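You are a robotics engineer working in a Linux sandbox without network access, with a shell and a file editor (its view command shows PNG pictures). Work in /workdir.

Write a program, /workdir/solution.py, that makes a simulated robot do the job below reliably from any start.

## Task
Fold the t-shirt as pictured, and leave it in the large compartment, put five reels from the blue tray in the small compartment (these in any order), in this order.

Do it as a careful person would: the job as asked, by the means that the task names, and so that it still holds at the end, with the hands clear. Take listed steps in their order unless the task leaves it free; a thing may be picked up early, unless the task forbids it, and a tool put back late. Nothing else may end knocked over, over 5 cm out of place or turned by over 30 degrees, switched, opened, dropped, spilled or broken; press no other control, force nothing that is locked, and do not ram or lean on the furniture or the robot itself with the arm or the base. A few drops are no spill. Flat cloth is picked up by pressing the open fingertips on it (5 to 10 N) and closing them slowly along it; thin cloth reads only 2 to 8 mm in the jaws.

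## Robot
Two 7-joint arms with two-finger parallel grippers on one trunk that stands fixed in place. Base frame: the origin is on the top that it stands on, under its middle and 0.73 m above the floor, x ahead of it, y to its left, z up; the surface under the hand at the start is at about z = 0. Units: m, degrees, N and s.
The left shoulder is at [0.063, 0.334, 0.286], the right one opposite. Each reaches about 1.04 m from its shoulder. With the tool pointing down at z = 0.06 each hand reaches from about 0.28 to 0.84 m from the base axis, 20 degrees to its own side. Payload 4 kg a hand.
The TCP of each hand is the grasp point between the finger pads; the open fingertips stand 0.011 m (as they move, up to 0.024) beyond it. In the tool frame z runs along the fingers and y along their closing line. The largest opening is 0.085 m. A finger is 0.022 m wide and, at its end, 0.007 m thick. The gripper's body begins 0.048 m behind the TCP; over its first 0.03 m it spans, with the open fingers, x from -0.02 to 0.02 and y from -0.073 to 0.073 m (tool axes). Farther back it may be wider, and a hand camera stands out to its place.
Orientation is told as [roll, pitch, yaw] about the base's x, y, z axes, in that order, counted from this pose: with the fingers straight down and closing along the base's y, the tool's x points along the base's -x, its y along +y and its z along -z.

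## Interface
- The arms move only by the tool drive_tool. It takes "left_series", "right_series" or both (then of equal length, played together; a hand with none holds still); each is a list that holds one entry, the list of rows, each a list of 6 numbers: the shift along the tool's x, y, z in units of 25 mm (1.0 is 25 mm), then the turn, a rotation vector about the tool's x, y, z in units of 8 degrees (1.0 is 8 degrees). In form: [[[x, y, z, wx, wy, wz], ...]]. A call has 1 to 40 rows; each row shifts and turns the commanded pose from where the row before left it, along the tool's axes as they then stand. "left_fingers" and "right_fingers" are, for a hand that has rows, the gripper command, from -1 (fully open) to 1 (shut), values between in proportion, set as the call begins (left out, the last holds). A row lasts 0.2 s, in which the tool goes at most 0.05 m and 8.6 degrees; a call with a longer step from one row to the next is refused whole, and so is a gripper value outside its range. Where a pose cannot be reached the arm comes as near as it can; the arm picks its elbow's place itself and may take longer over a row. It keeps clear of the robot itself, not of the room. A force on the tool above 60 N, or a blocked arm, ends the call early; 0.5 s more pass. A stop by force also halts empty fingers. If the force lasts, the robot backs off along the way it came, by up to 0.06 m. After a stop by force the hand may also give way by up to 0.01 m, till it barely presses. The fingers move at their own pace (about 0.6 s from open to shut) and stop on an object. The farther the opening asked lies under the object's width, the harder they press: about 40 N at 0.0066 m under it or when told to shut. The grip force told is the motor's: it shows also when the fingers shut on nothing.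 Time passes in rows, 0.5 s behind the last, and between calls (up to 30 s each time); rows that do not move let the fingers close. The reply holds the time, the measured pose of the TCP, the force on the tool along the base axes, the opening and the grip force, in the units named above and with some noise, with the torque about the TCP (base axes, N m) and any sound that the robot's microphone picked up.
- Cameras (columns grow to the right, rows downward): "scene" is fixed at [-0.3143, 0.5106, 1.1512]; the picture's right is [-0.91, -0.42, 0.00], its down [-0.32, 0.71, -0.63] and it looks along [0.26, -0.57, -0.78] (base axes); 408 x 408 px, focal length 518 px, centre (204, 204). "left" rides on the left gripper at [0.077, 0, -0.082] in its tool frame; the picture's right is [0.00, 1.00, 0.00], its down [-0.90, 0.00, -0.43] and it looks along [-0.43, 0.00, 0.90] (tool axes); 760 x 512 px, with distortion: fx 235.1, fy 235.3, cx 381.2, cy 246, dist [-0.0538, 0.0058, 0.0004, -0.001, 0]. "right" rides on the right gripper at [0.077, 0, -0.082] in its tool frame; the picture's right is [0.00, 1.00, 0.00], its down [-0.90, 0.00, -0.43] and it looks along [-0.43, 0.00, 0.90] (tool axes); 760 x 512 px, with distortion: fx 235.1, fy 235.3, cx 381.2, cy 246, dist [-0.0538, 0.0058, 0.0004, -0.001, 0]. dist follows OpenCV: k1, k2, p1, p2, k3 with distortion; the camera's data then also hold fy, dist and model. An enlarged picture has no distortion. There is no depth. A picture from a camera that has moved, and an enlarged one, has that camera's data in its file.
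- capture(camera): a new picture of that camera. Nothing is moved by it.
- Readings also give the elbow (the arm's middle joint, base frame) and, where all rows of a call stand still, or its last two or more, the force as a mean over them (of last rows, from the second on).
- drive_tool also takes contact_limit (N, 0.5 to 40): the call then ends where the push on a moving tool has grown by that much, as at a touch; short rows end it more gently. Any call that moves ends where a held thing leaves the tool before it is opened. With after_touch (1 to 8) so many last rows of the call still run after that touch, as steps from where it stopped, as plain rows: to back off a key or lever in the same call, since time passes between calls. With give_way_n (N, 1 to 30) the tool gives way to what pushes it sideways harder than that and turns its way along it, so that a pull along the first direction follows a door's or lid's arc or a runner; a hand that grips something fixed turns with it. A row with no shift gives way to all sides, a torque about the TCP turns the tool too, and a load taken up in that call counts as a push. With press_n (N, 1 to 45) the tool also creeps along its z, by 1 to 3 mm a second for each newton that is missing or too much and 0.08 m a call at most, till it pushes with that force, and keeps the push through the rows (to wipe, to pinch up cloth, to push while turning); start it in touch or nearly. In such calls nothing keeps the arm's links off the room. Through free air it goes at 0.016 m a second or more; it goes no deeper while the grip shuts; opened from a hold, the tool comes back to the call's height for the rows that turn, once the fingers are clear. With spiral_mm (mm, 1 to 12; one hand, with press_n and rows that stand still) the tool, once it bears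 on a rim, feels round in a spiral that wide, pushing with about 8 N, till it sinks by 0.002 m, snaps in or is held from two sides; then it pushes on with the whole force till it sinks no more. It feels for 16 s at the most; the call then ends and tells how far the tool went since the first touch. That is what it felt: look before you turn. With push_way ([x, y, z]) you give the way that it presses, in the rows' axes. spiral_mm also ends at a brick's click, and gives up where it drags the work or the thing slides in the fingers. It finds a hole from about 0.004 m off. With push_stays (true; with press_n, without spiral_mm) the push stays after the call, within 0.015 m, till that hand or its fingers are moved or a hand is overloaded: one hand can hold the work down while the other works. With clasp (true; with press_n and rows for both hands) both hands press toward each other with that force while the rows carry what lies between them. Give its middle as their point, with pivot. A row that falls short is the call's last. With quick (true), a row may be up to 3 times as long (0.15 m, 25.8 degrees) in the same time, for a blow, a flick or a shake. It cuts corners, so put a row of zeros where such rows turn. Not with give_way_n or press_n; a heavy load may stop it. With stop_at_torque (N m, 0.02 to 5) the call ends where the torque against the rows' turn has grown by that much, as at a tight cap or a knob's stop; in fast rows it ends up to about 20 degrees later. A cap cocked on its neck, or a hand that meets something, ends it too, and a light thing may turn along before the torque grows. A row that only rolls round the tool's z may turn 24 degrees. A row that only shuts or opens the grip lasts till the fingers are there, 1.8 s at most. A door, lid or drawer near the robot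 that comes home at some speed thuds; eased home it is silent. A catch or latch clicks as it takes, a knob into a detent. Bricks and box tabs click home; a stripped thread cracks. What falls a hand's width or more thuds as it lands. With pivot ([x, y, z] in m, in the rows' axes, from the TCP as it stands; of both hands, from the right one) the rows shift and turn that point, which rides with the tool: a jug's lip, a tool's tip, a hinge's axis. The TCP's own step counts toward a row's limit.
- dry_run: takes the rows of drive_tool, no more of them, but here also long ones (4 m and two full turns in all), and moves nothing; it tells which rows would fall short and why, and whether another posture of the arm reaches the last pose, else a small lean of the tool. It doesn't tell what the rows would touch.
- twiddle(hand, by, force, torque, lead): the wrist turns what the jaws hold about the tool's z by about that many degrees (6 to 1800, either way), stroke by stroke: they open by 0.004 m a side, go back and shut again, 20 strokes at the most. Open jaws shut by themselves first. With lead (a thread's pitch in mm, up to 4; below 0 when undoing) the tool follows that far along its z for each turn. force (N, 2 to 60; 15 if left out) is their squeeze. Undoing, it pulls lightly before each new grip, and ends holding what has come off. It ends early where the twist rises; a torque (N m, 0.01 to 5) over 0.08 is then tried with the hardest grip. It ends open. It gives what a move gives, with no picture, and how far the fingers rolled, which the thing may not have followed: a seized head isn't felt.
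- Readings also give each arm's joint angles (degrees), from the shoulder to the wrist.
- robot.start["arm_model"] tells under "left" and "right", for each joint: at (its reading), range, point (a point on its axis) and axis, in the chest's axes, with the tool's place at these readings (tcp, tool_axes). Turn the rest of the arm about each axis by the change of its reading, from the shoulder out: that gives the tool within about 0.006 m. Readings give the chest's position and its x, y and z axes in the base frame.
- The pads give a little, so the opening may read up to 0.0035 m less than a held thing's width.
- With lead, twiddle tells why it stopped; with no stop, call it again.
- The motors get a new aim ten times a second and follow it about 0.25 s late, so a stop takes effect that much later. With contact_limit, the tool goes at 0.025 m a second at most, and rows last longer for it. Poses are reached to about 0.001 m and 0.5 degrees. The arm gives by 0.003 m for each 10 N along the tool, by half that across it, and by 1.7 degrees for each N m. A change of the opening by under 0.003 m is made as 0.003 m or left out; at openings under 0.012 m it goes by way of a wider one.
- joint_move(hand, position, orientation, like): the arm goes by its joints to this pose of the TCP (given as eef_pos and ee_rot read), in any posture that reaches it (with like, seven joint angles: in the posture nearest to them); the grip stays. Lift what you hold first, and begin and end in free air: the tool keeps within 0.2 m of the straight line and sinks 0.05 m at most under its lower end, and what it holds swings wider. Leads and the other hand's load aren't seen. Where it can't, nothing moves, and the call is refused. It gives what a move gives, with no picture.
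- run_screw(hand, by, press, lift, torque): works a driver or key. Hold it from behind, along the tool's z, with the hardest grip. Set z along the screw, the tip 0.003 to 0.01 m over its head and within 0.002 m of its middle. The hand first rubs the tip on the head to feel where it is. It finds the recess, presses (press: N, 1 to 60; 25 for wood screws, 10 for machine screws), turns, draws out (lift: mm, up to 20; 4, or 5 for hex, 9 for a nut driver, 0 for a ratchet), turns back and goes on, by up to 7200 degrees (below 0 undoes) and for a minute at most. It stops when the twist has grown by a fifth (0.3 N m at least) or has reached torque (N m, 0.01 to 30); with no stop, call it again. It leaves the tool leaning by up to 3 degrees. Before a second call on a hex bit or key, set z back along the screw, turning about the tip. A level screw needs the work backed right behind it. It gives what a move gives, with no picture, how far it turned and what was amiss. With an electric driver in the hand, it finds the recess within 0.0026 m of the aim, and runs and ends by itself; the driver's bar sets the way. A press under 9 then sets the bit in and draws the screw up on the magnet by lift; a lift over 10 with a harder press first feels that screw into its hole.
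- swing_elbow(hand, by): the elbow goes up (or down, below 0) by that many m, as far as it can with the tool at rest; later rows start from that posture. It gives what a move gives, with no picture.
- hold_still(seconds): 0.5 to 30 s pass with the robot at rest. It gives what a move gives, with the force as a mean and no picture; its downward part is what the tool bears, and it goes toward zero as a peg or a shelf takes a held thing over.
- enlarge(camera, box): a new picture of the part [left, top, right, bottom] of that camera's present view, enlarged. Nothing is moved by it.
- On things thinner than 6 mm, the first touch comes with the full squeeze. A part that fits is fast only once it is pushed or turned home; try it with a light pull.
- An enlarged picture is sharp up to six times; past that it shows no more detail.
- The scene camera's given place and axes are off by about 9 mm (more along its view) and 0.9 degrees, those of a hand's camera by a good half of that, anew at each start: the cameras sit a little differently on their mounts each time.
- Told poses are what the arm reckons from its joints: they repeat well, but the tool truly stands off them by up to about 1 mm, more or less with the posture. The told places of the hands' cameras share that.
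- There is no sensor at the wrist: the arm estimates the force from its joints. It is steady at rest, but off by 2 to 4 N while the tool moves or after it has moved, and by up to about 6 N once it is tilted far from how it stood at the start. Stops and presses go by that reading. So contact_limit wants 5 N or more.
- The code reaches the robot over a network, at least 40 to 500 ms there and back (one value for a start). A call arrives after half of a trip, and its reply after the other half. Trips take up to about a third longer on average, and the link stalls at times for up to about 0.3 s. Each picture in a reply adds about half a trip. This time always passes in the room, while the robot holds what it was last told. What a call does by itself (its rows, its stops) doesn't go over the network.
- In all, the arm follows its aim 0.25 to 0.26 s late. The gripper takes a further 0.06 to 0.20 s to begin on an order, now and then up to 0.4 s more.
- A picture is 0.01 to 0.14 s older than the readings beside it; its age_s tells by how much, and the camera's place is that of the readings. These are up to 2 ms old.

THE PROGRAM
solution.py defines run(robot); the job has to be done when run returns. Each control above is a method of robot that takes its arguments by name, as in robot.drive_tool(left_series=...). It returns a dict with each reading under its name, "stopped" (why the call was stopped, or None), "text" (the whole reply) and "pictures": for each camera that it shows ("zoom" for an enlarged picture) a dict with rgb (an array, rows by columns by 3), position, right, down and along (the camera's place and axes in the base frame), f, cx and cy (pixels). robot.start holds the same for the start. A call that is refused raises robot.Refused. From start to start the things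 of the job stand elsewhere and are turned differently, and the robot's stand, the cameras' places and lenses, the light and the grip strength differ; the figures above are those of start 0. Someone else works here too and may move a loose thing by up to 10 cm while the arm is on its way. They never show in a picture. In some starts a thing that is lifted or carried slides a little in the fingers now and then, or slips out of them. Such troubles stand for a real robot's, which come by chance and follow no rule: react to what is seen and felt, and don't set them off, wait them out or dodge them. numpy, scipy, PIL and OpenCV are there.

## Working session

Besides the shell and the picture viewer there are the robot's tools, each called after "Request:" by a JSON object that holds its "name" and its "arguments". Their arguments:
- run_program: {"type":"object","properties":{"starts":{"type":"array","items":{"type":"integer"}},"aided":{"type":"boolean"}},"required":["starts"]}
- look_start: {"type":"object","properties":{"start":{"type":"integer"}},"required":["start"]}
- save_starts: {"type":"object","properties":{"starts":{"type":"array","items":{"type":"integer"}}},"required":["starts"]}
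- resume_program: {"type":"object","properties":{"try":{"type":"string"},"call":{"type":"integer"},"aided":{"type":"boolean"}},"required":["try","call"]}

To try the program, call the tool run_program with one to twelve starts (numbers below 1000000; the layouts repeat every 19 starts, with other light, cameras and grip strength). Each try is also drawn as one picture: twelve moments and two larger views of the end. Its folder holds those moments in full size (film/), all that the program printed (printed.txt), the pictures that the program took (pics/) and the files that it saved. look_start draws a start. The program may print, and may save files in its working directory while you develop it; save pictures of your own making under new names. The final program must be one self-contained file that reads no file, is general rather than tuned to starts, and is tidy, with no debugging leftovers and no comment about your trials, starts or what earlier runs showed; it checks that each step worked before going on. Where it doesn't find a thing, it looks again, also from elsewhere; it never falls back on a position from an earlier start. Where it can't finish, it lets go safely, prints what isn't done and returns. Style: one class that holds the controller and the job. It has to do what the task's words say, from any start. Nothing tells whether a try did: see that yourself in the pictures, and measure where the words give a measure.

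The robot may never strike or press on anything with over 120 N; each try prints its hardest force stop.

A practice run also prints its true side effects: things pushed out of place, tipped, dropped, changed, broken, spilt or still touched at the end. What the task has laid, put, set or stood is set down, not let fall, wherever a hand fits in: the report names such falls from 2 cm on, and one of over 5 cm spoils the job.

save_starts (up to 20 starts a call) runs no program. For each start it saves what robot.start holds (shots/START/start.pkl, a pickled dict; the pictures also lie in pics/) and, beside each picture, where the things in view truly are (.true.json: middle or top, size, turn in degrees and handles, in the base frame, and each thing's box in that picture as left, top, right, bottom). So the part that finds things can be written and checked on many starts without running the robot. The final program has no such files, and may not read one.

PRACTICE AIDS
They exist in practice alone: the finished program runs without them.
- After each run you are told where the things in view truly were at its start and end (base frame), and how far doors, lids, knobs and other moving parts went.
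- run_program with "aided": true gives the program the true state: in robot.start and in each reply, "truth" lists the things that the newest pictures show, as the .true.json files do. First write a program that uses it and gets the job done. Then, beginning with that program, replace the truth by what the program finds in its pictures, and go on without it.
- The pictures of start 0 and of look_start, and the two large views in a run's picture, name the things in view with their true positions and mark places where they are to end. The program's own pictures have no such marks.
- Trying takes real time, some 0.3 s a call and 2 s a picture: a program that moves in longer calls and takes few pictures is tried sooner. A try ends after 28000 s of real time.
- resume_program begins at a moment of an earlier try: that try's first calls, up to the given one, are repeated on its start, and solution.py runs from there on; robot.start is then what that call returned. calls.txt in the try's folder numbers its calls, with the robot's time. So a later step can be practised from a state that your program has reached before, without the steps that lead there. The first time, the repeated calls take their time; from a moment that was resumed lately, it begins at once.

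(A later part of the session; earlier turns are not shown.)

```bash
cd /workdir && cat src/75_fold.py src/90_job.py
```

```text
    # ------------------------------------------------------------ folding

    def arc(self, hand, end, z, rise):
        """Poses that swing the fingertips over to a place, as a flap swings about its fold."""
        start, rot = self.tips(hand)[:2], self.pose(hand)[1]
        radius = np.linalg.norm(end - start) / 2
        return [with_tips_at(start + (end - start) * (1 - np.cos(np.pi * t)) / 2,
                             0.004 + rise * radius * np.sin(np.pi * t) + (z - 0.004) * t, rot)
                for t in np.linspace(0, 1, 9)[1:]]

    def fold_side(self, pose, side, other_edge):
        """Fold one side in, then its sleeve. other_edge tells how far out the other side ends.

        The side is taken at the hem and at the armhole; this draws a tucked cuff out from under.
        The sleeve then lies on the flap with its tip over the bench, and is turned in by that tip.
        """
        near, far = HANDS[::-1] if side > 0 else HANDS
        ahead, inward = heading(pose[2]), -side * heading(pose[2] + 90)
        extra = float(np.clip(PACKET[1] / 2 - other_edge, -0.01, 0.01)) if side > 0 else 0.0

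        def spot(x, out):
            return placed(pose, (x, side * out))
        self.rest()
        self.pinch({near: self.fingers_at(near, spot(0.018, 0.152), 0.0, ahead, (-0.28 if side < 0 else -0.15, 0), True),
                    far: self.fingers_at(far, spot(0.325, 0.152), 0.0, ahead, level=True)}, 0.028)
        arcs = {near: self.arc(near, spot(0.018, 0.038 + 2 * extra), 0.014, 0.85),
                far: self.arc(far, spot(0.325, 0.052 + 2 * extra), 0.016, 0.85)}
        self.move(arcs, 0.12)
        self.check_hold(HANDS)
        self.release([far], 0.008 * inward)
        self.move({far: [self.fingers_at(far, spot(0.29, 0.06), 0.19, ahead)]}, gaps={far: 0.06})
        shirt = shirt_in(self.picture(far), 0.006)
        if shirt is None:
            raise Failed("the sleeve is out of sight")
        tip = tip_near(shirt, spot(0.315, 0.14), -inward, 0.05)
        edge = np.mean(extent(shirt, pose, [(x, 0.0) for x in (0.215, 0.225, 0.235)], (0, -side)))
        crease = (HEM_HALF + PACKET[1] / 2 if side < 0 else PACKET[1]) - edge
        if side * own(pose, tip)[1] < crease + 0.012:
            return self.release([near], 0.018 * inward)
        point = tip + 0.008 * inward - 0.006 * ahead
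        self.pinch({far: self.fingers_at(far, point, 0.0, ahead, level=True)}, 0.028)
        self.move({far: self.arc(far, spot(own(pose, point)[0], crease - 0.136), 0.018 + 0.005 * (side > 0), 0.7)}, 0.12)
        self.check_hold(HANDS)
        self.release(HANDS, 0.018 * inward)

    def fold_sides(self, pose):
        """Fold both sides and sleeves in. Returns the measures of the strip."""
        self.fold_side(pose, -1, HEM_HALF)
        shirt = self.see_shirt()
        pose, share = settle(shirt, [(0.0, -0.07)] + LEFT_HALF[:2], pose)
        folded = extent(shirt, pose, [(x, 0.0) for x in np.linspace(0.03, 0.39, 7)], (0, -1))
        if share < 0.8 or np.abs(folded - PACKET[1] / 2).max() > 0.02:
            raise Failed("the first side did not fold straight")
        self.fold_side(pose, 1, np.mean(folded[:4]))
        strip = oblong(self.see_shirt(0.008), pose, LENGTH - 0.01)
        if np.abs(strip.widths - PACKET[1]).max() > 0.02 or abs(strip.far.max() - LENGTH) > 0.02:
            raise Failed("the sides did not fold straight")
        return strip

    @staticmethod
    def abreast(pose, x, z, leans, tilt=0.0):
        """Both hands side by side over the folded shirt, closing along it, their cameras outside.

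        leans tell how far each wrist leans to the left, tilt how far the fingers point ahead.
        """
        ahead, left = at(heading(pose[2]), 0), at(heading(pose[2] + 90), 0)
        poses = {}
        for (hand, s), lean in zip(SIDE.items(), leans):
            rot = turn(left, -tilt) @ tool(turn(ahead, -lean) @ -UP, ahead)
            poses[hand] = with_tips_at(placed(pose, (x, s * 0.067)), z, flip_if(rot, s * rot[:, 0] @ left < 0))
        return poses

    def fold_hem(self, strip):
        """Fold the hem up to the collar. Returns the measures of the packet."""
        pose, leans = strip.pose, (23, 24)
        grips = self.abreast(pose, 0.007, 0.0, leans)
        self.rest()
        self.set_upright("right", *raised(grips["right"], 0.11), 35)
        self.pinch(grips, 0.034)
        self.carry([self.abreast(pose, x, z, leans) for x, z in
                    ((0.015, 0.04), (0.055, 0.15), (0.115, 0.19), (0.17, 0.19))])
        shirt = shirt_in(self.picture("right"), 0.006)
        if shirt is None:
            raise Failed("the collar is out of sight")
        across = np.linspace(0.04, 0.064, 7)
        neck = 0.3 + np.mean([extent(shirt, pose, np.c_[0 * across + 0.3, s * across], (1, 0)).max() for s in (1, -1)])
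        left, right = (np.median(extent(shirt, pose, [(neck - d, 0.0) for d in (0.04, 0.06, 0.08)], (0, s)))
                       for s in (1, -1))
        if not LENGTH - 0.09 < neck < LENGTH + 0.01 or abs(left - right) > 0.04:
            raise Failed("the strip has moved away")
        end = np.r_[placed(pose, (neck - 0.034, (left - right) / 2)), pose[2]]
        self.carry([self.abreast(end, x, z, (18, 16), tilt) for x, z, tilt in
                    ((-0.11, 0.163, 5), (-0.05, 0.11, 12), (0.0, 0.022, 18))], 0.18)
        self.release(HANDS, 0.016 * heading(pose[2]))
        return self.measure_packet(np.r_[placed(end, (0.03 - PACKET[0], 0.0)), pose[2]])

    def measure_packet(self, guess, z=0.014):
        shirt = self.see_shirt(z)
        packet = oblong(shirt, np.r_[shirt.middle - heading(guess[2]) * PACKET[0] / 2, guess[2]], PACKET[0])
        packet.shirt = shirt
        return packet

    @staticmethod
    def flaws(packet, slack=0.0):
        """What keeps a folded shirt from being the leaflet's neat rectangle."""
        points = own(packet.pose, packet.shirt.border)
        size = np.array([np.median(packet.far), np.median(packet.widths)])
        outside = np.abs(points - (size[0] / 2, 0.0)) - size / 2
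        found = []
        if np.abs(size - PACKET).max() > 0.017 + slack or np.abs(np.ptp(points, axis=0) - PACKET).max() > 0.017 + slack:
            found.append("it is not true to size")
        if outside[:, 1].max() > 0.01 + slack or outside[:, 0].max() > 0.015 + slack:
            found.append("something sticks out")
        return found

    def turn_into_tray(self, packet):
        """Lift the packet by its fold, and lay it the other way up in the large compartment."""
        right_edge = own((0, 0, 0), packet.shirt.border)[:, 1].min()
        self.rest()
        self.slide_tray(np.array([0.305, right_edge - 0.012 - TRAY[1], 0.0]))
        pose, leans = self.measure_packet(packet.pose).pose, (11, -11)
        self.rest()
        self.travel(self.abreast(pose, 0.015, 0.05, leans, 15), dict.fromkeys(HANDS, 0.045), 0.12)
        self.move(together([self.abreast(pose, 0.017, 0.007, leans, 15)]), 0.05)
        self.drive(together([self.abreast(pose, 0.024, 0.005, leans, 15)]), 0.02, gaps=dict.fromkeys(HANDS, 0))
        self.check_hold(HANDS)
        self.carry([self.abreast(pose, x, z, leans, tilt) for x, z, tilt in
                    ((0.04, 0.08, 10), (0.08, 0.17, 0), (0.1, 0.245, 0))])
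        tray = self.place["kit tray"]
        large = np.r_[placed(tray, (LARGE, 0.0)), tray[2]]
        self.carry([self.abreast(large, -0.12, 0.245, leans)], 0.15, rest=3)
        self.carry([self.abreast(large, x, z, leans, tilt) for x, z, tilt in
                    ((-0.12, 0.195, 0), (-0.062, 0.163, 0), (0.015, 0.094, -4), (0.068, 0.02, -7))], 0.15)
        self.release(HANDS, 0.02 * heading(tray[2]), 0.025)

    def pack_shirt(self):
        """Spread, fold and stow the shirt, beginning anew while the result is not neat.

        Returns what is still amiss with it.
        """
        while True:
            pose = self.spread()
            last = self.state["time"] > 0.75 * PATIENCE
            try:
                packet = self.fold_hem(self.fold_sides(pose))
                if self.flaws(packet, 0.02 if last else 0.004):
                    raise Failed("the packet is not neat: " + ", ".join(self.flaws(packet)))
                self.turn_into_tray(packet)
                self.rest()
                self.slide_tray(np.array([0.37, MIDDLE - 0.005, 0.0]))
                flaws = self.inspect()
                if not flaws or last:
                    return flaws
                raise Failed("the shirt in the tray is not neat: " + ", ".join(flaws))
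            except Failed as trouble:
                self.recover(trouble)
                self.clear_middle()

    def inspect(self):
        """Look at the shirt in the large compartment. Returns what is amiss."""
        tray = self.place["kit tray"]
        packet = self.measure_packet(tray, 0.018)
        flaws = self.flaws(packet)
        if print_share(packet.shirt, packet.pose, 0.05, 0.2) < 0.6:
            flaws.append("its print is not on top")
        if np.any(np.abs(own(tray, packet.shirt.border) - (LARGE, 0.0)) > (0.137, 0.116)):
            flaws.append("it lies over the compartment's wall")
        return flaws

    def clear_middle(self):
        """Make room to spread the shirt again: take it out of the kit tray, and put that back."""
        if self.place["kit tray"][1] < -0.5:
            return
        shirt = self.see_shirt()
        if np.any(np.all(np.abs(own(self.place["kit tray"], shirt.border)) < np.add(TRAY[:2], 0.02), axis=1)):
            for _ in range(4):
                try:
                    hand = self.first_hold(shirt)
                    self.draw_out(hand)
                    self.release([hand], gap=0.04)
                    break
                except Failed as trouble:
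                    self.recover(trouble)
                    shirt = self.see_shirt()
        self.rest()
        self.slide_tray(self.home["kit tray"])

    # ------------------------------------------------------------ the job

    def let_go(self):
        """Set down what the hands hold where they are, and lift them off."""
        for hand in HANDS:
            if self.holds(hand):
                position = self.pose(hand)[0]
                if position[2] > 0.12:
                    self.drive({hand: [at(position, 0.12)]}, 0.1)
                self.drive({hand: [at(position, TIPS + 0.004)]}, contact_limit=8)
        self.jaws({hand: min(self.gap(hand) + 0.02, OPEN) for hand in HANDS})
        for hand in HANDS:
            self.lift_off(hand)

    def attempt(self, what, step):
        """Run a step. If it fails, let go, tell what is not done, and return False."""
        try:
            step()
            return True
        except Failed as trouble:
            print(f"Not done: {what} ({trouble}).")
            try:
                self.let_go()
            except Failed:
                print("The hands could not be lifted off.")
            return False

    def stow_shirt(self):
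        flaws = self.pack_shirt()
        if flaws:
            print("Not done: the shirt is in the tray, but " + ", and ".join(flaws) + ".")

    def stow_reels(self):
        count = self.pack_reels()
        if count < 5:
            raise Failed(f"only {count} of them are there")

    def return_tray(self):
        self.rest()
        self.slide_tray(self.home["kit tray"])

    def work(self):
        if not (self.attempt("finding the things", self.survey)
                and self.attempt("moving the leaflet aside", self.park_leaflet)
                and self.attempt("folding the shirt into the large compartment", self.stow_shirt)
                and self.attempt("putting five reels into the small compartment", self.stow_reels)):
            print("The job is not finished.")
        if "kit tray" in self.home:
            self.attempt("putting the kit tray back", self.return_tray)
        if "leaflet" in self.home:
            self.attempt("putting the leaflet back", self.return_leaflet)
        self.attempt("taking the hands away", self.rest)


def run(robot):
    Packer(robot).work()
```

```bash
cd /workdir && cat src/00_head.py src/16_shirt.py
```

```text
"""Spread and fold a t-shirt, lay it in the kit tray, then move five reels into the tray."""
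from types import SimpleNamespace

import cv2
import numpy as np
from scipy import ndimage
from scipy.optimize import least_squares
from scipy.spatial import cKDTree
from scipy.spatial.transform import Rotation

HANDS = ("left", "right")
SIDE = {"left": 1.0, "right": -1.0}
DOWN = np.diag([-1.0, 1.0, -1.0])   # tool axes with the fingers straight down
UP = np.array([0.0, 0.0, 1.0])
UPPER_ARM, FOREARM = 0.421, 0.314
WRIST = 0.31                        # from the wrist joint to the TCP
OPEN = 0.085                        # largest opening of the jaws
WALL = 0.65                         # x of the wall behind the bench
TIPS = 0.0243                       # from the TCP to the closed fingertips
MIDDLE = -0.15                      # y of the strip of bench on which both hands work
PANEL_HALF, PANEL_LEAN = 0.21, 30.0  # half the leaflet's width, and how far it leans back
TRAY = (0.1775, 0.1175, 0.022)      # the kit tray: half its length, half its width, its height
FLOOR = 0.004                       # height of the trays' floors
LARGE, SMALL = 0.039, -0.137        # middles of the compartments along the kit tray
REEL, REEL_TOP = 0.033, 0.026       # a reel's width, and the height of its top in a tray
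CARRY = 0.038                       # how high a reel is lifted on its way
HAND_OVER = np.array([0.448, -0.54, 0.0])   # where the leaflet goes from one hand to the other
PARKED = np.array([0.448, -0.97, 0.0])      # and where it waits
PATIENCE = 1700                     # no new attempt on the shirt begins after so many seconds


class Failed(Exception):
    """A step did not work out."""


# ---------------------------------------------------------------- geometry

def unit(v):
    v = np.asarray(v, float)
    return v / max(np.linalg.norm(v), 1e-12)


def at(xy, z):
    return np.array([xy[0], xy[1], z], float)


def heading(degrees):
    return np.array([np.cos(np.radians(degrees)), np.sin(np.radians(degrees))])


def bearing(v):
    return float(np.degrees(np.arctan2(v[1], v[0])))


def left_of(v):
    return np.array([-v[1], v[0]], float)


def turn(axis, degrees):
    """Rotation matrix about a unit axis."""
    x, y, z = axis
    k = np.array([[0, -z, y], [z, 0, -x], [-y, x, 0]])
    a = np.radians(degrees)
    return np.eye(3) + np.sin(a) * k + (1 - np.cos(a)) * k @ k


def placed(pose, points):
    """Points (flat or with height) of a thing's own frame in the base frame, for its pose (x, y, turn)."""
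    points = np.asarray(points, float)
    size = points.shape[-1]
    return points @ turn(UP, pose[2])[:size, :size].T + at(pose, 0)[:size]


def own(pose, points):
    """Flat points of the base frame in a thing's own frame."""
    return (np.asarray(points, float) - pose[:2]) @ turn(UP, pose[2])[:2, :2]


def rpy(roll=0.0, pitch=0.0, yaw=0.0):
    return Rotation.from_euler("xyz", [roll, pitch, yaw], degrees=True).as_matrix() @ DOWN


def tool(along, closing):
    """Tool axes from the way the fingers point and their closing line."""
    z = unit(along)
    y = np.asarray(closing, float)
    y = unit(y - z * (y @ z))
    return np.column_stack([np.cross(y, z), y, z])


def rotvec(matrix):
    return Rotation.from_matrix(matrix).as_rotvec()


def tip_length(gap):
    """How far the fingertips stand beyond the TCP at this opening."""
    return float(np.interp(gap, [0.0, 0.02, 0.043, 0.06, 0.075, OPEN],
                           [0.0243, 0.0238, 0.0217, 0.0187, 0.0148, 0.011]))


def wall_room(tcp, rot):
    """Room (m) left between the wall and the gripper with its camera."""
    parts = [([0.077, 0, -0.082], 0.04), ([0, 0.05, -0.06], 0.028), ([0, -0.05, -0.06], 0.028),
             ([0, 0, -WRIST], 0.055)]
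    return min(WALL - (tcp + rot @ centre)[0] - radius for centre, radius in parts)


def flip_if(rot, wrong):
    """The same grip with the camera on the other side, if it is on the wrong one."""
    return rot @ turn(UP, 180) if wrong else rot


def with_tips_at(xy, z, rot):
    """The pose that has the closed fingertips at this place."""
    return at(xy, z) - TIPS * rot[:, 2], rot


def raised(pose, by):
    return pose[0] + by * UP, pose[1]


def together(steps):
    """The paths of the hands from a list of steps, each of which has a pose for every hand."""
    return {hand: [step[hand] for step in steps] for hand in steps[0]}


def project(cam, points):
    """Pixels of points given in the base frame."""
    d = np.asarray(points, float) - cam["position"]
    depth = np.maximum(d @ cam["along"], 1e-4)
    x, y = d @ cam["right"] / depth, d @ cam["down"] / depth
    if cam.get("dist") is not None:
        k1, k2, p1, p2, k3 = cam["dist"]
        r2 = np.minimum(x * x + y * y, 9.0)
        g = 1 + r2 * (k1 + r2 * (k2 + r2 * k3))
        x, y = (x * g + 2 * p1 * x * y + p2 * (r2 + 2 * x * x),
                y * g + p1 * (r2 + 2 * y * y) + 2 * p2 * x * y)
    return np.stack([cam["cx"] + cam["f"] * x, cam["cy"] + cam.get("fy", cam["f"]) * y], -1)


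def rays(cam, pixels):
    """Lines of sight of pixels, in the base frame."""
    pixels = np.asarray(pixels, float)
    x0 = (pixels[..., 0] - cam["cx"]) / cam["f"]
    y0 = (pixels[..., 1] - cam["cy"]) / cam.get("fy", cam["f"])
    x, y = x0, y0
    if cam.get("dist") is not None:
        k1, k2, p1, p2, k3 = cam["dist"]
        for _ in range(10):
            r2 = x * x + y * y
            g = 1 + r2 * (k1 + r2 * (k2 + r2 * k3))
            x, y = ((x0 - 2 * p1 * x * y - p2 * (r2 + 2 * x * x)) / g,
                    (y0 - p1 * (r2 + 2 * y * y) - 2 * p2 * x * y) / g)
    return x[..., None] * cam["right"] + y[..., None] * cam["down"] + cam["along"]


def on_plane(cam, pixels, z=0.0):
    d = rays(cam, pixels)
    return cam["position"] + d * ((z - cam["position"][2]) / d[..., 2])[..., None]


# ---------------------------------------------------------------- seeing the shirt
# The shirt's own frame begins in the middle of its hem; x runs to the collar, y to the left.

HEM_HALF, LENGTH = 0.16, 0.435
SLEEVE_TIP = (0.32, 0.247)
LEFT_HALF = [(0.0, HEM_HALF), (0.257, HEM_HALF), (0.25, 0.213), SLEEVE_TIP, (0.39, 0.137), (0.422, 0.064),
             (LENGTH, 0.052), (0.42, 0.02)]
RIGHT_HALF = [(x, -y) for x, y in LEFT_HALF[::-1]]
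WHOLE = LEFT_HALF + RIGHT_HALF + LEFT_HALF[:1]
HEM = [(0.12, -HEM_HALF), (0.0, -HEM_HALF), (0.0, HEM_HALF), (0.12, HEM_HALF)]
SHOULDERS = {1: [(0.2, HEM_HALF)] + LEFT_HALF[1:] + RIGHT_HALF[:4],
             -1: LEFT_HALF[-4:] + RIGHT_HALF[:-1] + [(0.2, -HEM_HALF)]}
PRINT_AREA = 0.003                  # of the pale print on its front
PACKET = (0.22, 0.18)               # its length and width when folded


def shirt_in(cam, z=0.003):
    """The shirt in a picture: its region, its border with the outward normals, and its print."""
    view = top_view(cam, (0.0, WALL, -0.75, 0.42), z)
    red, blue = np.moveaxis(view.tint, -1, 0)
    pink = view.seen & (red > 0.06) & (red < 0.75) & (blue + 0.4 * red > 0.36) & (blue > 0.6 * red + 0.05)
    pink = largest(opened(pink, 3))
    if pink.sum() < 2000:
        return None
    light, weight = (cv2.blur(pink * image, (81, 81)) for image in (view.light, np.float32(1)))
    pale = (red < -0.04) & (red > -0.28) & (blue > 0.1) & (view.light * weight > 1.15 * light + 0.1)
    mask = ndimage.binary_fill_holes(largest(closed(pink | pale & closed(pink, 30), 2)))
    cells = max(cv2.findContours(mask.astype(np.uint8), cv2.RETR_EXTERNAL, cv2.CHAIN_APPROX_NONE)[0], key=len)[:, 0]
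    border = view.xy[cells[:, 1], cells[:, 0]]
    step = np.roll(border, -6, axis=0) - np.roll(border, 6, axis=0)
    normals = np.c_[step[:, 1], -step[:, 0]] / np.maximum(np.linalg.norm(step, axis=1, keepdims=True), 1e-9)
    clear = sample(view, view.seen, border + 0.004 * normals) > 0.5
    return SimpleNamespace(view=view, mask=mask, border=border[clear][::2], normals=normals[clear][::2],
                           middle=view.xy[mask].mean(0), pale=opened(pale, 2))


def chain(corners):
    """Points every 5 mm along a clockwise chain of corners, with their outward normals."""
    points, normals = [], []
    for a, b in zip(np.array(corners[:-1]), np.array(corners[1:])):
        count = max(int(np.linalg.norm(b - a) / 0.005), 1)
        points += [a + (b - a) * (k + 0.5) / count for k in range(count)]
        normals += [left_of(unit(b - a))] * count
    return np.array(points), np.array(normals)


def settle(shirt, corners, pose):
    """Draw a part of the shirt's pattern onto its border. Returns the pose and the share that fits."""
    points, normals = chain(corners)
    tree = cKDTree(np.c_[shirt.border, 0.015 * shirt.normals])
    for reach in (0.025, 0.018, 0.014, 0.011, 0.01):
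        here, outward = placed(pose, points), placed((0, 0, pose[2]), normals)
        distance, index = tree.query(np.c_[here, 0.015 * outward])
        near = distance < reach
        if near.sum() < 10:
            return pose, 0.0
        lever = here - pose[:2]
        rows = np.c_[outward, np.radians(lever[:, 0] * outward[:, 1] - lever[:, 1] * outward[:, 0])][near]
        gaps = np.sum((shirt.border[index] - here) * outward, 1)[near]
        pose = pose + np.linalg.solve(rows.T @ rows + np.diag([0.1, 0.1, 1e-7]), rows.T @ gaps)
    return pose, near.mean()


def match(shirt, corners):
    """The pose at which a part of the shirt's pattern fits its border best, and the share that fits."""
    points, normals = chain(corners)
    middle, votes = points.mean(0), []
    for angle in range(-180, 180, 4):
        i, j = np.nonzero(placed((0, 0, angle), normals) @ shirt.normals[::2].T > 0.96)
        spots = shirt.border[::2][j] - placed((0, 0, angle), points - middle)[i]
        counts, x, y = np.histogram2d(*spots.T, bins=(100, 150), range=((-0.1, 0.7), (-0.75, 0.45)))
        counts = ndimage.gaussian_filter(counts, 0.8)
        a, b = np.unravel_index(np.argmax(counts), counts.shape)
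        votes.append((counts[a, b], np.r_[placed((x[a] + 0.004, y[b] + 0.004, angle), -middle), angle]))
    votes.sort(key=lambda vote: -vote[0])
    return max((settle(shirt, corners, pose) for _, pose in votes[:14]), key=lambda fit: fit[1])


def tip_near(shirt, guess, way, radius):
    """The point of the border within this radius that lies farthest this way."""
    near = shirt.border[np.linalg.norm(shirt.border - guess, axis=1) < radius]
    if not len(near):
        raise Failed("a corner of the shirt is not where it should be")
    return near[np.argmax(near @ way)]


def bite(shirt, tip, depth=0.017):
    """The point this deep in the cloth from one of its tips."""
    cloth = shirt.view.xy[shirt.mask]
    return tip + depth * unit(cloth[np.linalg.norm(cloth - tip, axis=1) < 0.04].mean(0) - tip)


def print_share(shirt, pose, start, end):
    """How much of the print shows on the shirt's middle line, from start to end."""
    x, y = own(pose, shirt.view.xy[shirt.pale]).T
    return np.sum((x > start) & (x < end) & (np.abs(y) < 0.06)) * shirt.view.res ** 2 / PRINT_AREA


def extent(shirt, pose, starts, way):
    """How far the cloth goes this way from points on it; all in the frame of that pose."""
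    steps = np.arange(0, 0.5, 0.001)
    points = placed(pose, np.array(starts, float)[:, None] + steps[:, None] * np.array(way))
    return steps[np.argmin(sample(shirt.view, shirt.mask, points) > 0.5, axis=1)]


def oblong(shirt, pose, length):
    """Measure a folded shirt that lies about at this pose and is about this long.

    Returns its pose (the middle of its near end), its widths from near to far, and where
    it begins and ends along lines from its right side to its left.
    """
    along, across = np.linspace(0.02, length - 0.03, 9), np.linspace(-0.068, 0.068, 9)
    for _ in range(3):
        left, right = (extent(shirt, pose, np.c_[along, 0 * along], (0, s)) for s in (1, -1))
        slope, shift = least_squares(lambda k: k[0] * along + k[1] - (left - right) / 2, [0.0, 0.0],
                                     loss="soft_l1", f_scale=0.002).x
        pose = np.r_[placed(pose, (0, shift)), pose[2] + np.degrees(np.arctan(slope))]
        near, far = (length / 2 + s * extent(shirt, pose, np.c_[0 * across + length / 2, across], (s, 0))
                     for s in (-1, 1))
        start = np.median(near)
        pose = np.r_[placed(pose, (start, 0)), pose[2]]
    return SimpleNamespace(pose=pose, widths=left + right, near=near - start, far=far - start)
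```

```bash
cd /workdir && cat src/50_motion.py src/55_posture.py src/60_look.py
```

```text
class Packer:
    """The controller and the job."""

    def __init__(self, robot):
        self.robot = robot
        self.state = robot.start
        self.models = robot.start["arm_model"]
        self.chest = np.array(robot.start["chest position"])
        self.shut = dict.fromkeys(HANDS, False)
        self.mounts, self.wood = {}, {}
        self.place, self.home = {}, {}      # where the leaflet and the kit tray are, and belong
        self.reels = []

    # ------------------------------------------------------------ arm model

    def pose(self, hand):
        return np.array(self.state[hand + "_eef_pos"]), rpy(*self.state[hand + "_ee_rot"])

    def gap(self, hand):
        return self.state[hand + "_finger_gap"]

    def tips(self, hand):
        position, rot = self.pose(hand)
        return position + TIPS * rot[:, 2]

    def holds(self, hand):
        return self.shut[hand] and self.gap(hand) > 0.001

    def base(self, hand):
        return np.array(self.models[hand]["point"][0][:2]) + self.chest[:2]

    def forward(self, hand, joints):
        """TCP, tool axes, and the points and axes of the joints."""
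        model = self.models[hand]
        rot, shift = np.eye(3), self.chest.copy()
        points, axes = [], []
        for point, axis, zero, angle in zip(model["point"], model["axis"], model["at"], joints):
            points.append(rot @ point + shift)
            axes.append(rot @ axis)
            rot = rot @ turn(axis, angle - zero)
            shift = points[-1] - rot @ point
        return (rot @ model["tcp"] + shift, rot @ np.transpose(model["tool_axes"]),
                np.array(points), np.array(axes))

    def awkwardness(self, hand, poses):
        """By how many degrees the arm would overstep its easy ranges, following these poses with the least motion."""
        joints = np.array(self.state[hand + "_joint angles"], float)
        low, high = np.transpose(self.models[hand]["range"]) + np.outer([1, -1], [15, 10, 80, 6, 15, 2, 15])
        worst = 0.0
        for position, rot in poses:
            for _ in range(2):
                tcp, axes, points, hinges = self.forward(hand, joints)
                error = np.r_[position - tcp, 0.3 * rotvec(rot @ axes.T)]
                jac = np.vstack([np.cross(hinges, tcp - points).T, 0.3 * hinges.T])
                step = jac.T @ np.linalg.solve(jac @ jac.T + 2e-4 * np.eye(6), error)
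                joints = joints + np.clip(np.degrees(step), -25, 25)
            worst = max(worst, np.max(low - joints), np.max(joints - high))
        return worst + np.sum(np.maximum(low - joints, 0) + np.maximum(joints - high, 0))

    # ------------------------------------------------------------ motion

    @staticmethod
    def between(start, end, turns=0):
        """A function 0..1 -> pose from start to end, with the length and the angle of that way."""
        (p0, r0), (p1, r1) = start, end
        axis = np.cross(r0[:, 2], r1[:, 2])
        lean = np.degrees(np.arctan2(np.linalg.norm(axis), r0[:, 2] @ r1[:, 2]))
        axis = unit(axis)
        rest = (turn(axis, lean) @ r0).T @ r1
        spin = np.degrees(np.arctan2(rest[1, 0], rest[0, 0])) + 360 * turns

        def pose(t):
            return p0 + t * (p1 - p0), turn(axis, t * lean) @ r0 @ turn(UP, t * spin)
        return pose, np.linalg.norm(p1 - p0), np.hypot(lean, spin)

    def way_round(self, hand, start, end):
        """The waypoint for the pose end, with the hand rolling the way that suits its wrist."""
        ways = {turns: self.between(start, end, turns) for turns in (0, 1, -1)}
        costs = {}
        for turns in sorted(ways, key=lambda k: ways[k][2])[:2]:
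            pose, length, angle = ways[turns]
            steps = np.linspace(0, 1, int(max(length / 0.05, angle / 12)) + 2)
            costs[turns] = self.awkwardness(hand, map(pose, steps)) + 0.03 * angle
            if costs[turns] < 5.4:
                break
        return (*end, min(costs, key=costs.get))

    def call(self, name, **arguments):
        try:
            self.state = {**self.state, **getattr(self.robot, name)(**arguments)}
        except self.robot.Refused as refusal:
            raise Failed(f"{name} was refused: {refusal}")
        return self.state

    def drive(self, paths, speed=0.2, spin=40.0, gaps=None, rest=0, **options):
        """Take the hands through their waypoints together. Returns why it stopped early, or None.

        A waypoint is a position, or (position, tool axes), or (position, tool axes, whole turns on the way).
        """
        legs = {}
        for hand, waypoints in paths.items():
            last, legs[hand] = self.pose(hand), []
            for waypoint in waypoints:
                if not isinstance(waypoint, tuple):
                    waypoint = (waypoint, last[1])
                end = (np.asarray(waypoint[0], float), waypoint[1])
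                legs[hand].append(self.between(last, end, *waypoint[2:]))
                last = end
        times = {hand: np.array([max(length / speed, angle / spin, 1e-3) for _, length, angle in leg])
                 for hand, leg in legs.items()}
        if len({len(t) for t in times.values()}) == 1:
            times = dict.fromkeys(times, np.max(list(times.values()), axis=0))
        count = int(np.ceil(max(t.sum() for t in times.values()) / 0.2))
        rows = {}
        for hand, leg in legs.items():
            ends = np.r_[0, np.cumsum(times[hand])]
            marks = np.interp(np.linspace(0, ends[-1], count + 1), ends, np.arange(len(ends)))
            poses = [leg[i][0](m - i) for m in marks for i in [min(int(m), len(leg) - 1)]]
            if min(wall_room(*pose) for pose in poses) < min(wall_room(*poses[0]), 0.0) - 0.004:
                raise Failed(f"the {hand} hand would touch the wall")
            rows[hand] = [np.r_[r0.T @ (p1 - p0) / 0.025, np.degrees(rotvec(r0.T @ r1)) / 8].tolist()
                          for (p0, r0), (p1, r1) in zip(poses, poses[1:])] + [[0.0] * 6] * rest
        if speed > 0.24 or spin > 42:
            options["quick"] = True
        for hand, gap in (gaps or {}).items():
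            options[hand + "_fingers"] = self.finger_command(hand, gap)
        for first in range(0, count + rest, 40):
            series = {hand + "_series": [r[first:first + 40]] for hand, r in rows.items()}
            if self.call("drive_tool", **series, **options)["stopped"]:
                return self.state["stopped"]
        return None

    def move(self, paths, *pace, **options):
        """The same, for a way on which nothing should stop the hands."""
        stopped = self.drive(paths, *pace, **options)
        if stopped:
            raise Failed(stopped)
        for hand, waypoints in paths.items():
            goal = waypoints[-1][0] if isinstance(waypoints[-1], tuple) else waypoints[-1]
            if np.linalg.norm(self.pose(hand)[0] - goal) > 0.02:
                raise Failed("an arm fell short of its goal")

    def feel_to(self, hand, goal):
        """Go gently to a pose, unless the hand is stopped twice by a touch. Returns how far off it ends."""
        for _ in range(2):
            if not self.drive({hand: [goal]}, contact_limit=10):
                break
        return np.linalg.norm(self.pose(hand)[0] - goal[0])

    def finger_command(self, hand, gap):
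        self.shut[hand] = gap == 0
        return float(np.clip(1 - 2 * gap / OPEN, -1, 1))

    def jaws(self, gaps, rows=1, **options):
        """Set the openings with the arms at rest."""
        for hand, gap in gaps.items():
            options[hand + "_series"] = [[[0.0] * 6] * rows]
            options[hand + "_fingers"] = self.finger_command(hand, gap)
        self.call("drive_tool", **options)

    def strain(self, hand, tcp, along):
        """How far (m) the wrist lies outside its easy room, for fingers pointing these ways."""
        wrist = tcp - WRIST * along
        flat = wrist[..., :2] - self.base(hand)
        radius = np.linalg.norm(flat, axis=-1)
        rise = wrist[..., 2] - self.chest[2]
        span = np.hypot(radius, rise)
        bend = np.arccos(np.clip((span ** 2 + FOREARM ** 2 - UPPER_ARM ** 2) / (2 * span * FOREARM), -1, 1))
        slope = np.arctan2(rise, radius) - bend
        outward = np.sum(along[..., :2] * flat, axis=-1) / radius
        kink = np.degrees(np.arccos(np.clip(outward * np.cos(slope) + along[..., 2] * np.sin(slope), -1, 1)))
        excess = [0.22 - radius, 0.258 - span, span - 0.705, (kink - 108) / 200,
                  wrist[..., 0] - (WALL - 0.06), 0.14 - np.hypot(wrist[..., 0], wrist[..., 1])]
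        return sum(np.maximum(e, 0) for e in excess)

    def easy(self, hand, tcp, closing, camera=None, lean=(0.0, 0.0), level=False):
        """A pose with the fingers as near to pointing down as the arm allows with ease.

        closing is the level closing line, camera the side on which the camera should ride,
        lean the wanted level part of the fingers' way. With level, both tips stay equally high.
        """
        tcp, closing = np.asarray(tcp, float), unit(closing[:2])
        steps = np.arange(-0.9, 0.901, 0.03)
        across, lengthwise = np.meshgrid(steps, [0.0] if level else steps)
        flat = (across[..., None] * left_of(closing) + lengthwise[..., None] * closing).reshape(-1, 2)
        flat = flat[np.linalg.norm(flat, axis=1) < 0.95]
        along = np.c_[flat, -np.sqrt(1 - np.sum(flat ** 2, axis=1))]
        cost = np.sum((flat - lean) ** 2, axis=1) + 30 * self.strain(hand, tcp, along)
        rot = tool(along[np.argmin(cost)], at(closing, 0))
        if camera is None:
            camera = tcp[:2] - self.base(hand)
        rot = flip_if(rot, rot[:2, 0] @ np.asarray(camera)[:2] < 0)
        return tcp, rot

    def fingers_at(self, hand, xy, z, camera, lean=(0.0, 0.0), level=False):
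        """An easy pose with the closed fingertips at this place and the camera on this side."""
        camera = np.asarray(camera, float)
        return with_tips_at(xy, z, self.easy(hand, at(xy, z + TIPS), left_of(camera), camera, lean, level)[1])

    def travel(self, goals, gaps=None, height=0.2):
        """Take empty hands to these poses, crossing the bench no lower than height."""
        paths = {}
        for hand, (position, rot) in goals.items():
            lifted = raised(self.pose(hand), max(height - self.pose(hand)[0][2], 0.0))
            over = at(position, max(position[2], height)), rot
            paths[hand] = [lifted, self.way_round(hand, lifted, over), position]
        self.move(paths, 0.36, 75.0, gaps=gaps)

    def rest_pose(self, hand):
        return np.array([0.45, 0.2 if hand == "left" else -0.55, 0.3]), rpy(yaw=180)

    def set_upright(self, hand, position, rot, inward=0.0):
        """Go by the joints to a pose in free air, arriving with the elbow over the arm, or so many degrees inward."""
        swing = bearing(position[:2] - WRIST * rot[:2, 2] - self.base(hand))
        roll = (swing - bearing(rot[:, 0]) + 180) % 360 - 180
        like = [inward - SIDE[hand] * swing, 20.0, inward, 85.0, 0.0, 75.0, SIDE[hand] * roll]
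        angles = Rotation.from_matrix(rot @ DOWN).as_euler("xyz", degrees=True)
        self.call("joint_move", hand=hand, position=position.tolist(), orientation=angles.tolist(),
                  like=[float(np.clip(a, -174, 174)) for a in like])

    def lift_off(self, hand):
        """Lift an empty hand off the bench, easing its wrist on the way."""
        position, rot = self.pose(hand)
        if position[2] < 0.12:
            roll = SIDE[hand] * self.state[hand + "_joint angles"][6]
            rot = turn(UP, roll - np.clip(roll, -130, 130)) @ rot
            self.drive({hand: [self.easy(hand, [min(position[0], 0.54), position[1], 0.16], rot[:, 1], rot[:, 0])]})

    def rest(self, *hands):
        """Take empty hands to their own sides, high over the bench."""
        self.take_stand({hand: self.rest_pose(hand) for hand in hands or HANDS}, 0.15)

    def take_stand(self, goals, height):
        """Take empty hands to poses in free air, and bring up an elbow that has swung aside."""
        away = {hand: goal for hand, goal in goals.items() if np.linalg.norm(self.pose(hand)[0] - goal[0]) > 0.01}
        if away:
            try:
                self.travel(away, height=height)
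            except Failed:
                for hand in away:
                    self.lift_off(hand)
        for hand, goal in goals.items():
            joints = self.state[hand + "_joint angles"]
            if np.linalg.norm(self.pose(hand)[0] - goal[0]) > 0.02 or max(abs(joints[2]), abs(joints[4])) > 35:
                self.set_upright(hand, *goal)
    # ------------------------------------------------------------ looking

    def raw_picture(self, hand, box=None):
        reply = self.call("enlarge", camera=hand, box=box) if box else self.call("capture", camera=hand)
        return self.prepared(reply["pictures"]["zoom" if box else hand])

    @staticmethod
    def prepared(picture):
        cam = dict(picture, **{key: np.array(picture[key], float) for key in ("position", "right", "down", "along")})
        cam["free"] = free_of_gripper(cam)
        return cam

    def corrected(self, hand, cam):
        return dict(remounted(cam, self.mounts[hand]), wood=self.wood[hand],
                    tint=chroma(cam["rgb"], 0.7) - self.wood[hand])

    def picture(self, hand, box=None):
        return self.corrected(hand, self.raw_picture(hand, box))

    def survey(self):
        """Look around with both hands: learn how the cameras sit, and find the rigid things."""
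        self.take_stand({hand: (np.array([0.33, -0.175 + s * 0.345, 0.33]), DOWN) for hand, s in SIDE.items()}, 0.35)
        pictures = [(hand, self.raw_picture(hand)) for hand in HANDS]
        for x, out, z, side, lean in ((0.30, 0.02, 0.27, 125, (0.35, -0.25)), (0.36, -0.02, 0.36, 70, (-0.2, -0.3)),
                                      (0.28, 0.04, 0.25, 15, (0.1, 0.1)), (0.33, 0.0, 0.33, -40, (0.2, -0.35)),
                                      (0.30, 0.0, 0.33, 0, (0.3, 0.0))):
            paths = {}
            for hand, s in SIDE.items():
                camera = heading(-s * side)
                goal = self.easy(hand, [x, -0.2 + s * (0.3 + out), z], left_of(camera), camera, (lean[0], s * lean[1]))
                paths[hand] = [self.way_round(hand, self.pose(hand), goal)]
            self.drive(paths, 0.3, 70, dict.fromkeys(HANDS, OPEN))
            pictures += [(hand, self.raw_picture(hand)) for hand in HANDS]
        self.mounts = mount_offsets(pictures)
        for hand in HANDS:
            self.wood[hand] = np.median([wood_colour(cam) for h, cam in pictures if h == hand], axis=0)
        cams = [self.corrected(hand, cam) for hand, cam in pictures]
        self.reels = reels_in(cams[2], (0.0, 0.5, -0.05, 0.38))
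        for thing, y in ((LEAFLET, -0.25), (KIT_TRAY, -0.55)):
            if not self.spot(thing, cams[-2:]):
                self.look_for(thing, y)

    def spot(self, thing, cams):
        """Search these pictures for a rigid thing, and note its place."""
        pose, score = search(thing, cams)
        pose = refine(thing, cams, pose) if score > 0.6 else None
        if pose is not None:
            self.place[thing.name] = pose
        return pose is not None

    def look_for(self, thing, y):
        """Find a rigid thing that was last about at this y, looking from one place after another."""
        self.rest()
        for shift, z in ((0.0, 0.33), (0.15, 0.38), (-0.15, 0.38), (0.3, 0.35), (-0.3, 0.35)):
            there = float(np.clip(y + shift, -0.75, 0.15))
            hand = "left" if there > -0.2 else "right"
            self.travel({hand: self.easy(hand, [0.3, there, z], (0, 1), (1, 0), (0.3, 0))}, {hand: OPEN}, 0.33)
            found = self.spot(thing, [self.picture(hand)])
            self.rest(hand)
            if found:
                return
        raise Failed(f"the {thing.name} was not found")

    def confirm(self, thing, hand):
        """Whether the hand's camera, where it is, sees the thing about at its noted place."""
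        pose = refine(thing, [self.picture(hand)], self.place[thing.name])
        if pose is not None:
            self.place[thing.name] = pose
        return pose is not None

    def overview(self, hand="left", y=MIDDLE):
        """A picture of the middle of the bench from straight above."""
        self.travel({hand: (np.array([0.375, y, 0.39]), rpy(0, 5, 0))}, {hand: OPEN})
        return self.picture(hand, [140, 0, 620, 300])

    def see_shirt(self, z=0.003):
        """Clear the view and look at the shirt, whose edges are about at height z."""
        self.rest()
        for hand, y in (("left", MIDDLE), ("left", 0.05), ("right", -0.55)):
            shirt = shirt_in(self.overview(hand, y), z)
            if shirt:
                return shirt
            self.rest(hand)
        raise Failed("the shirt was not found")
```

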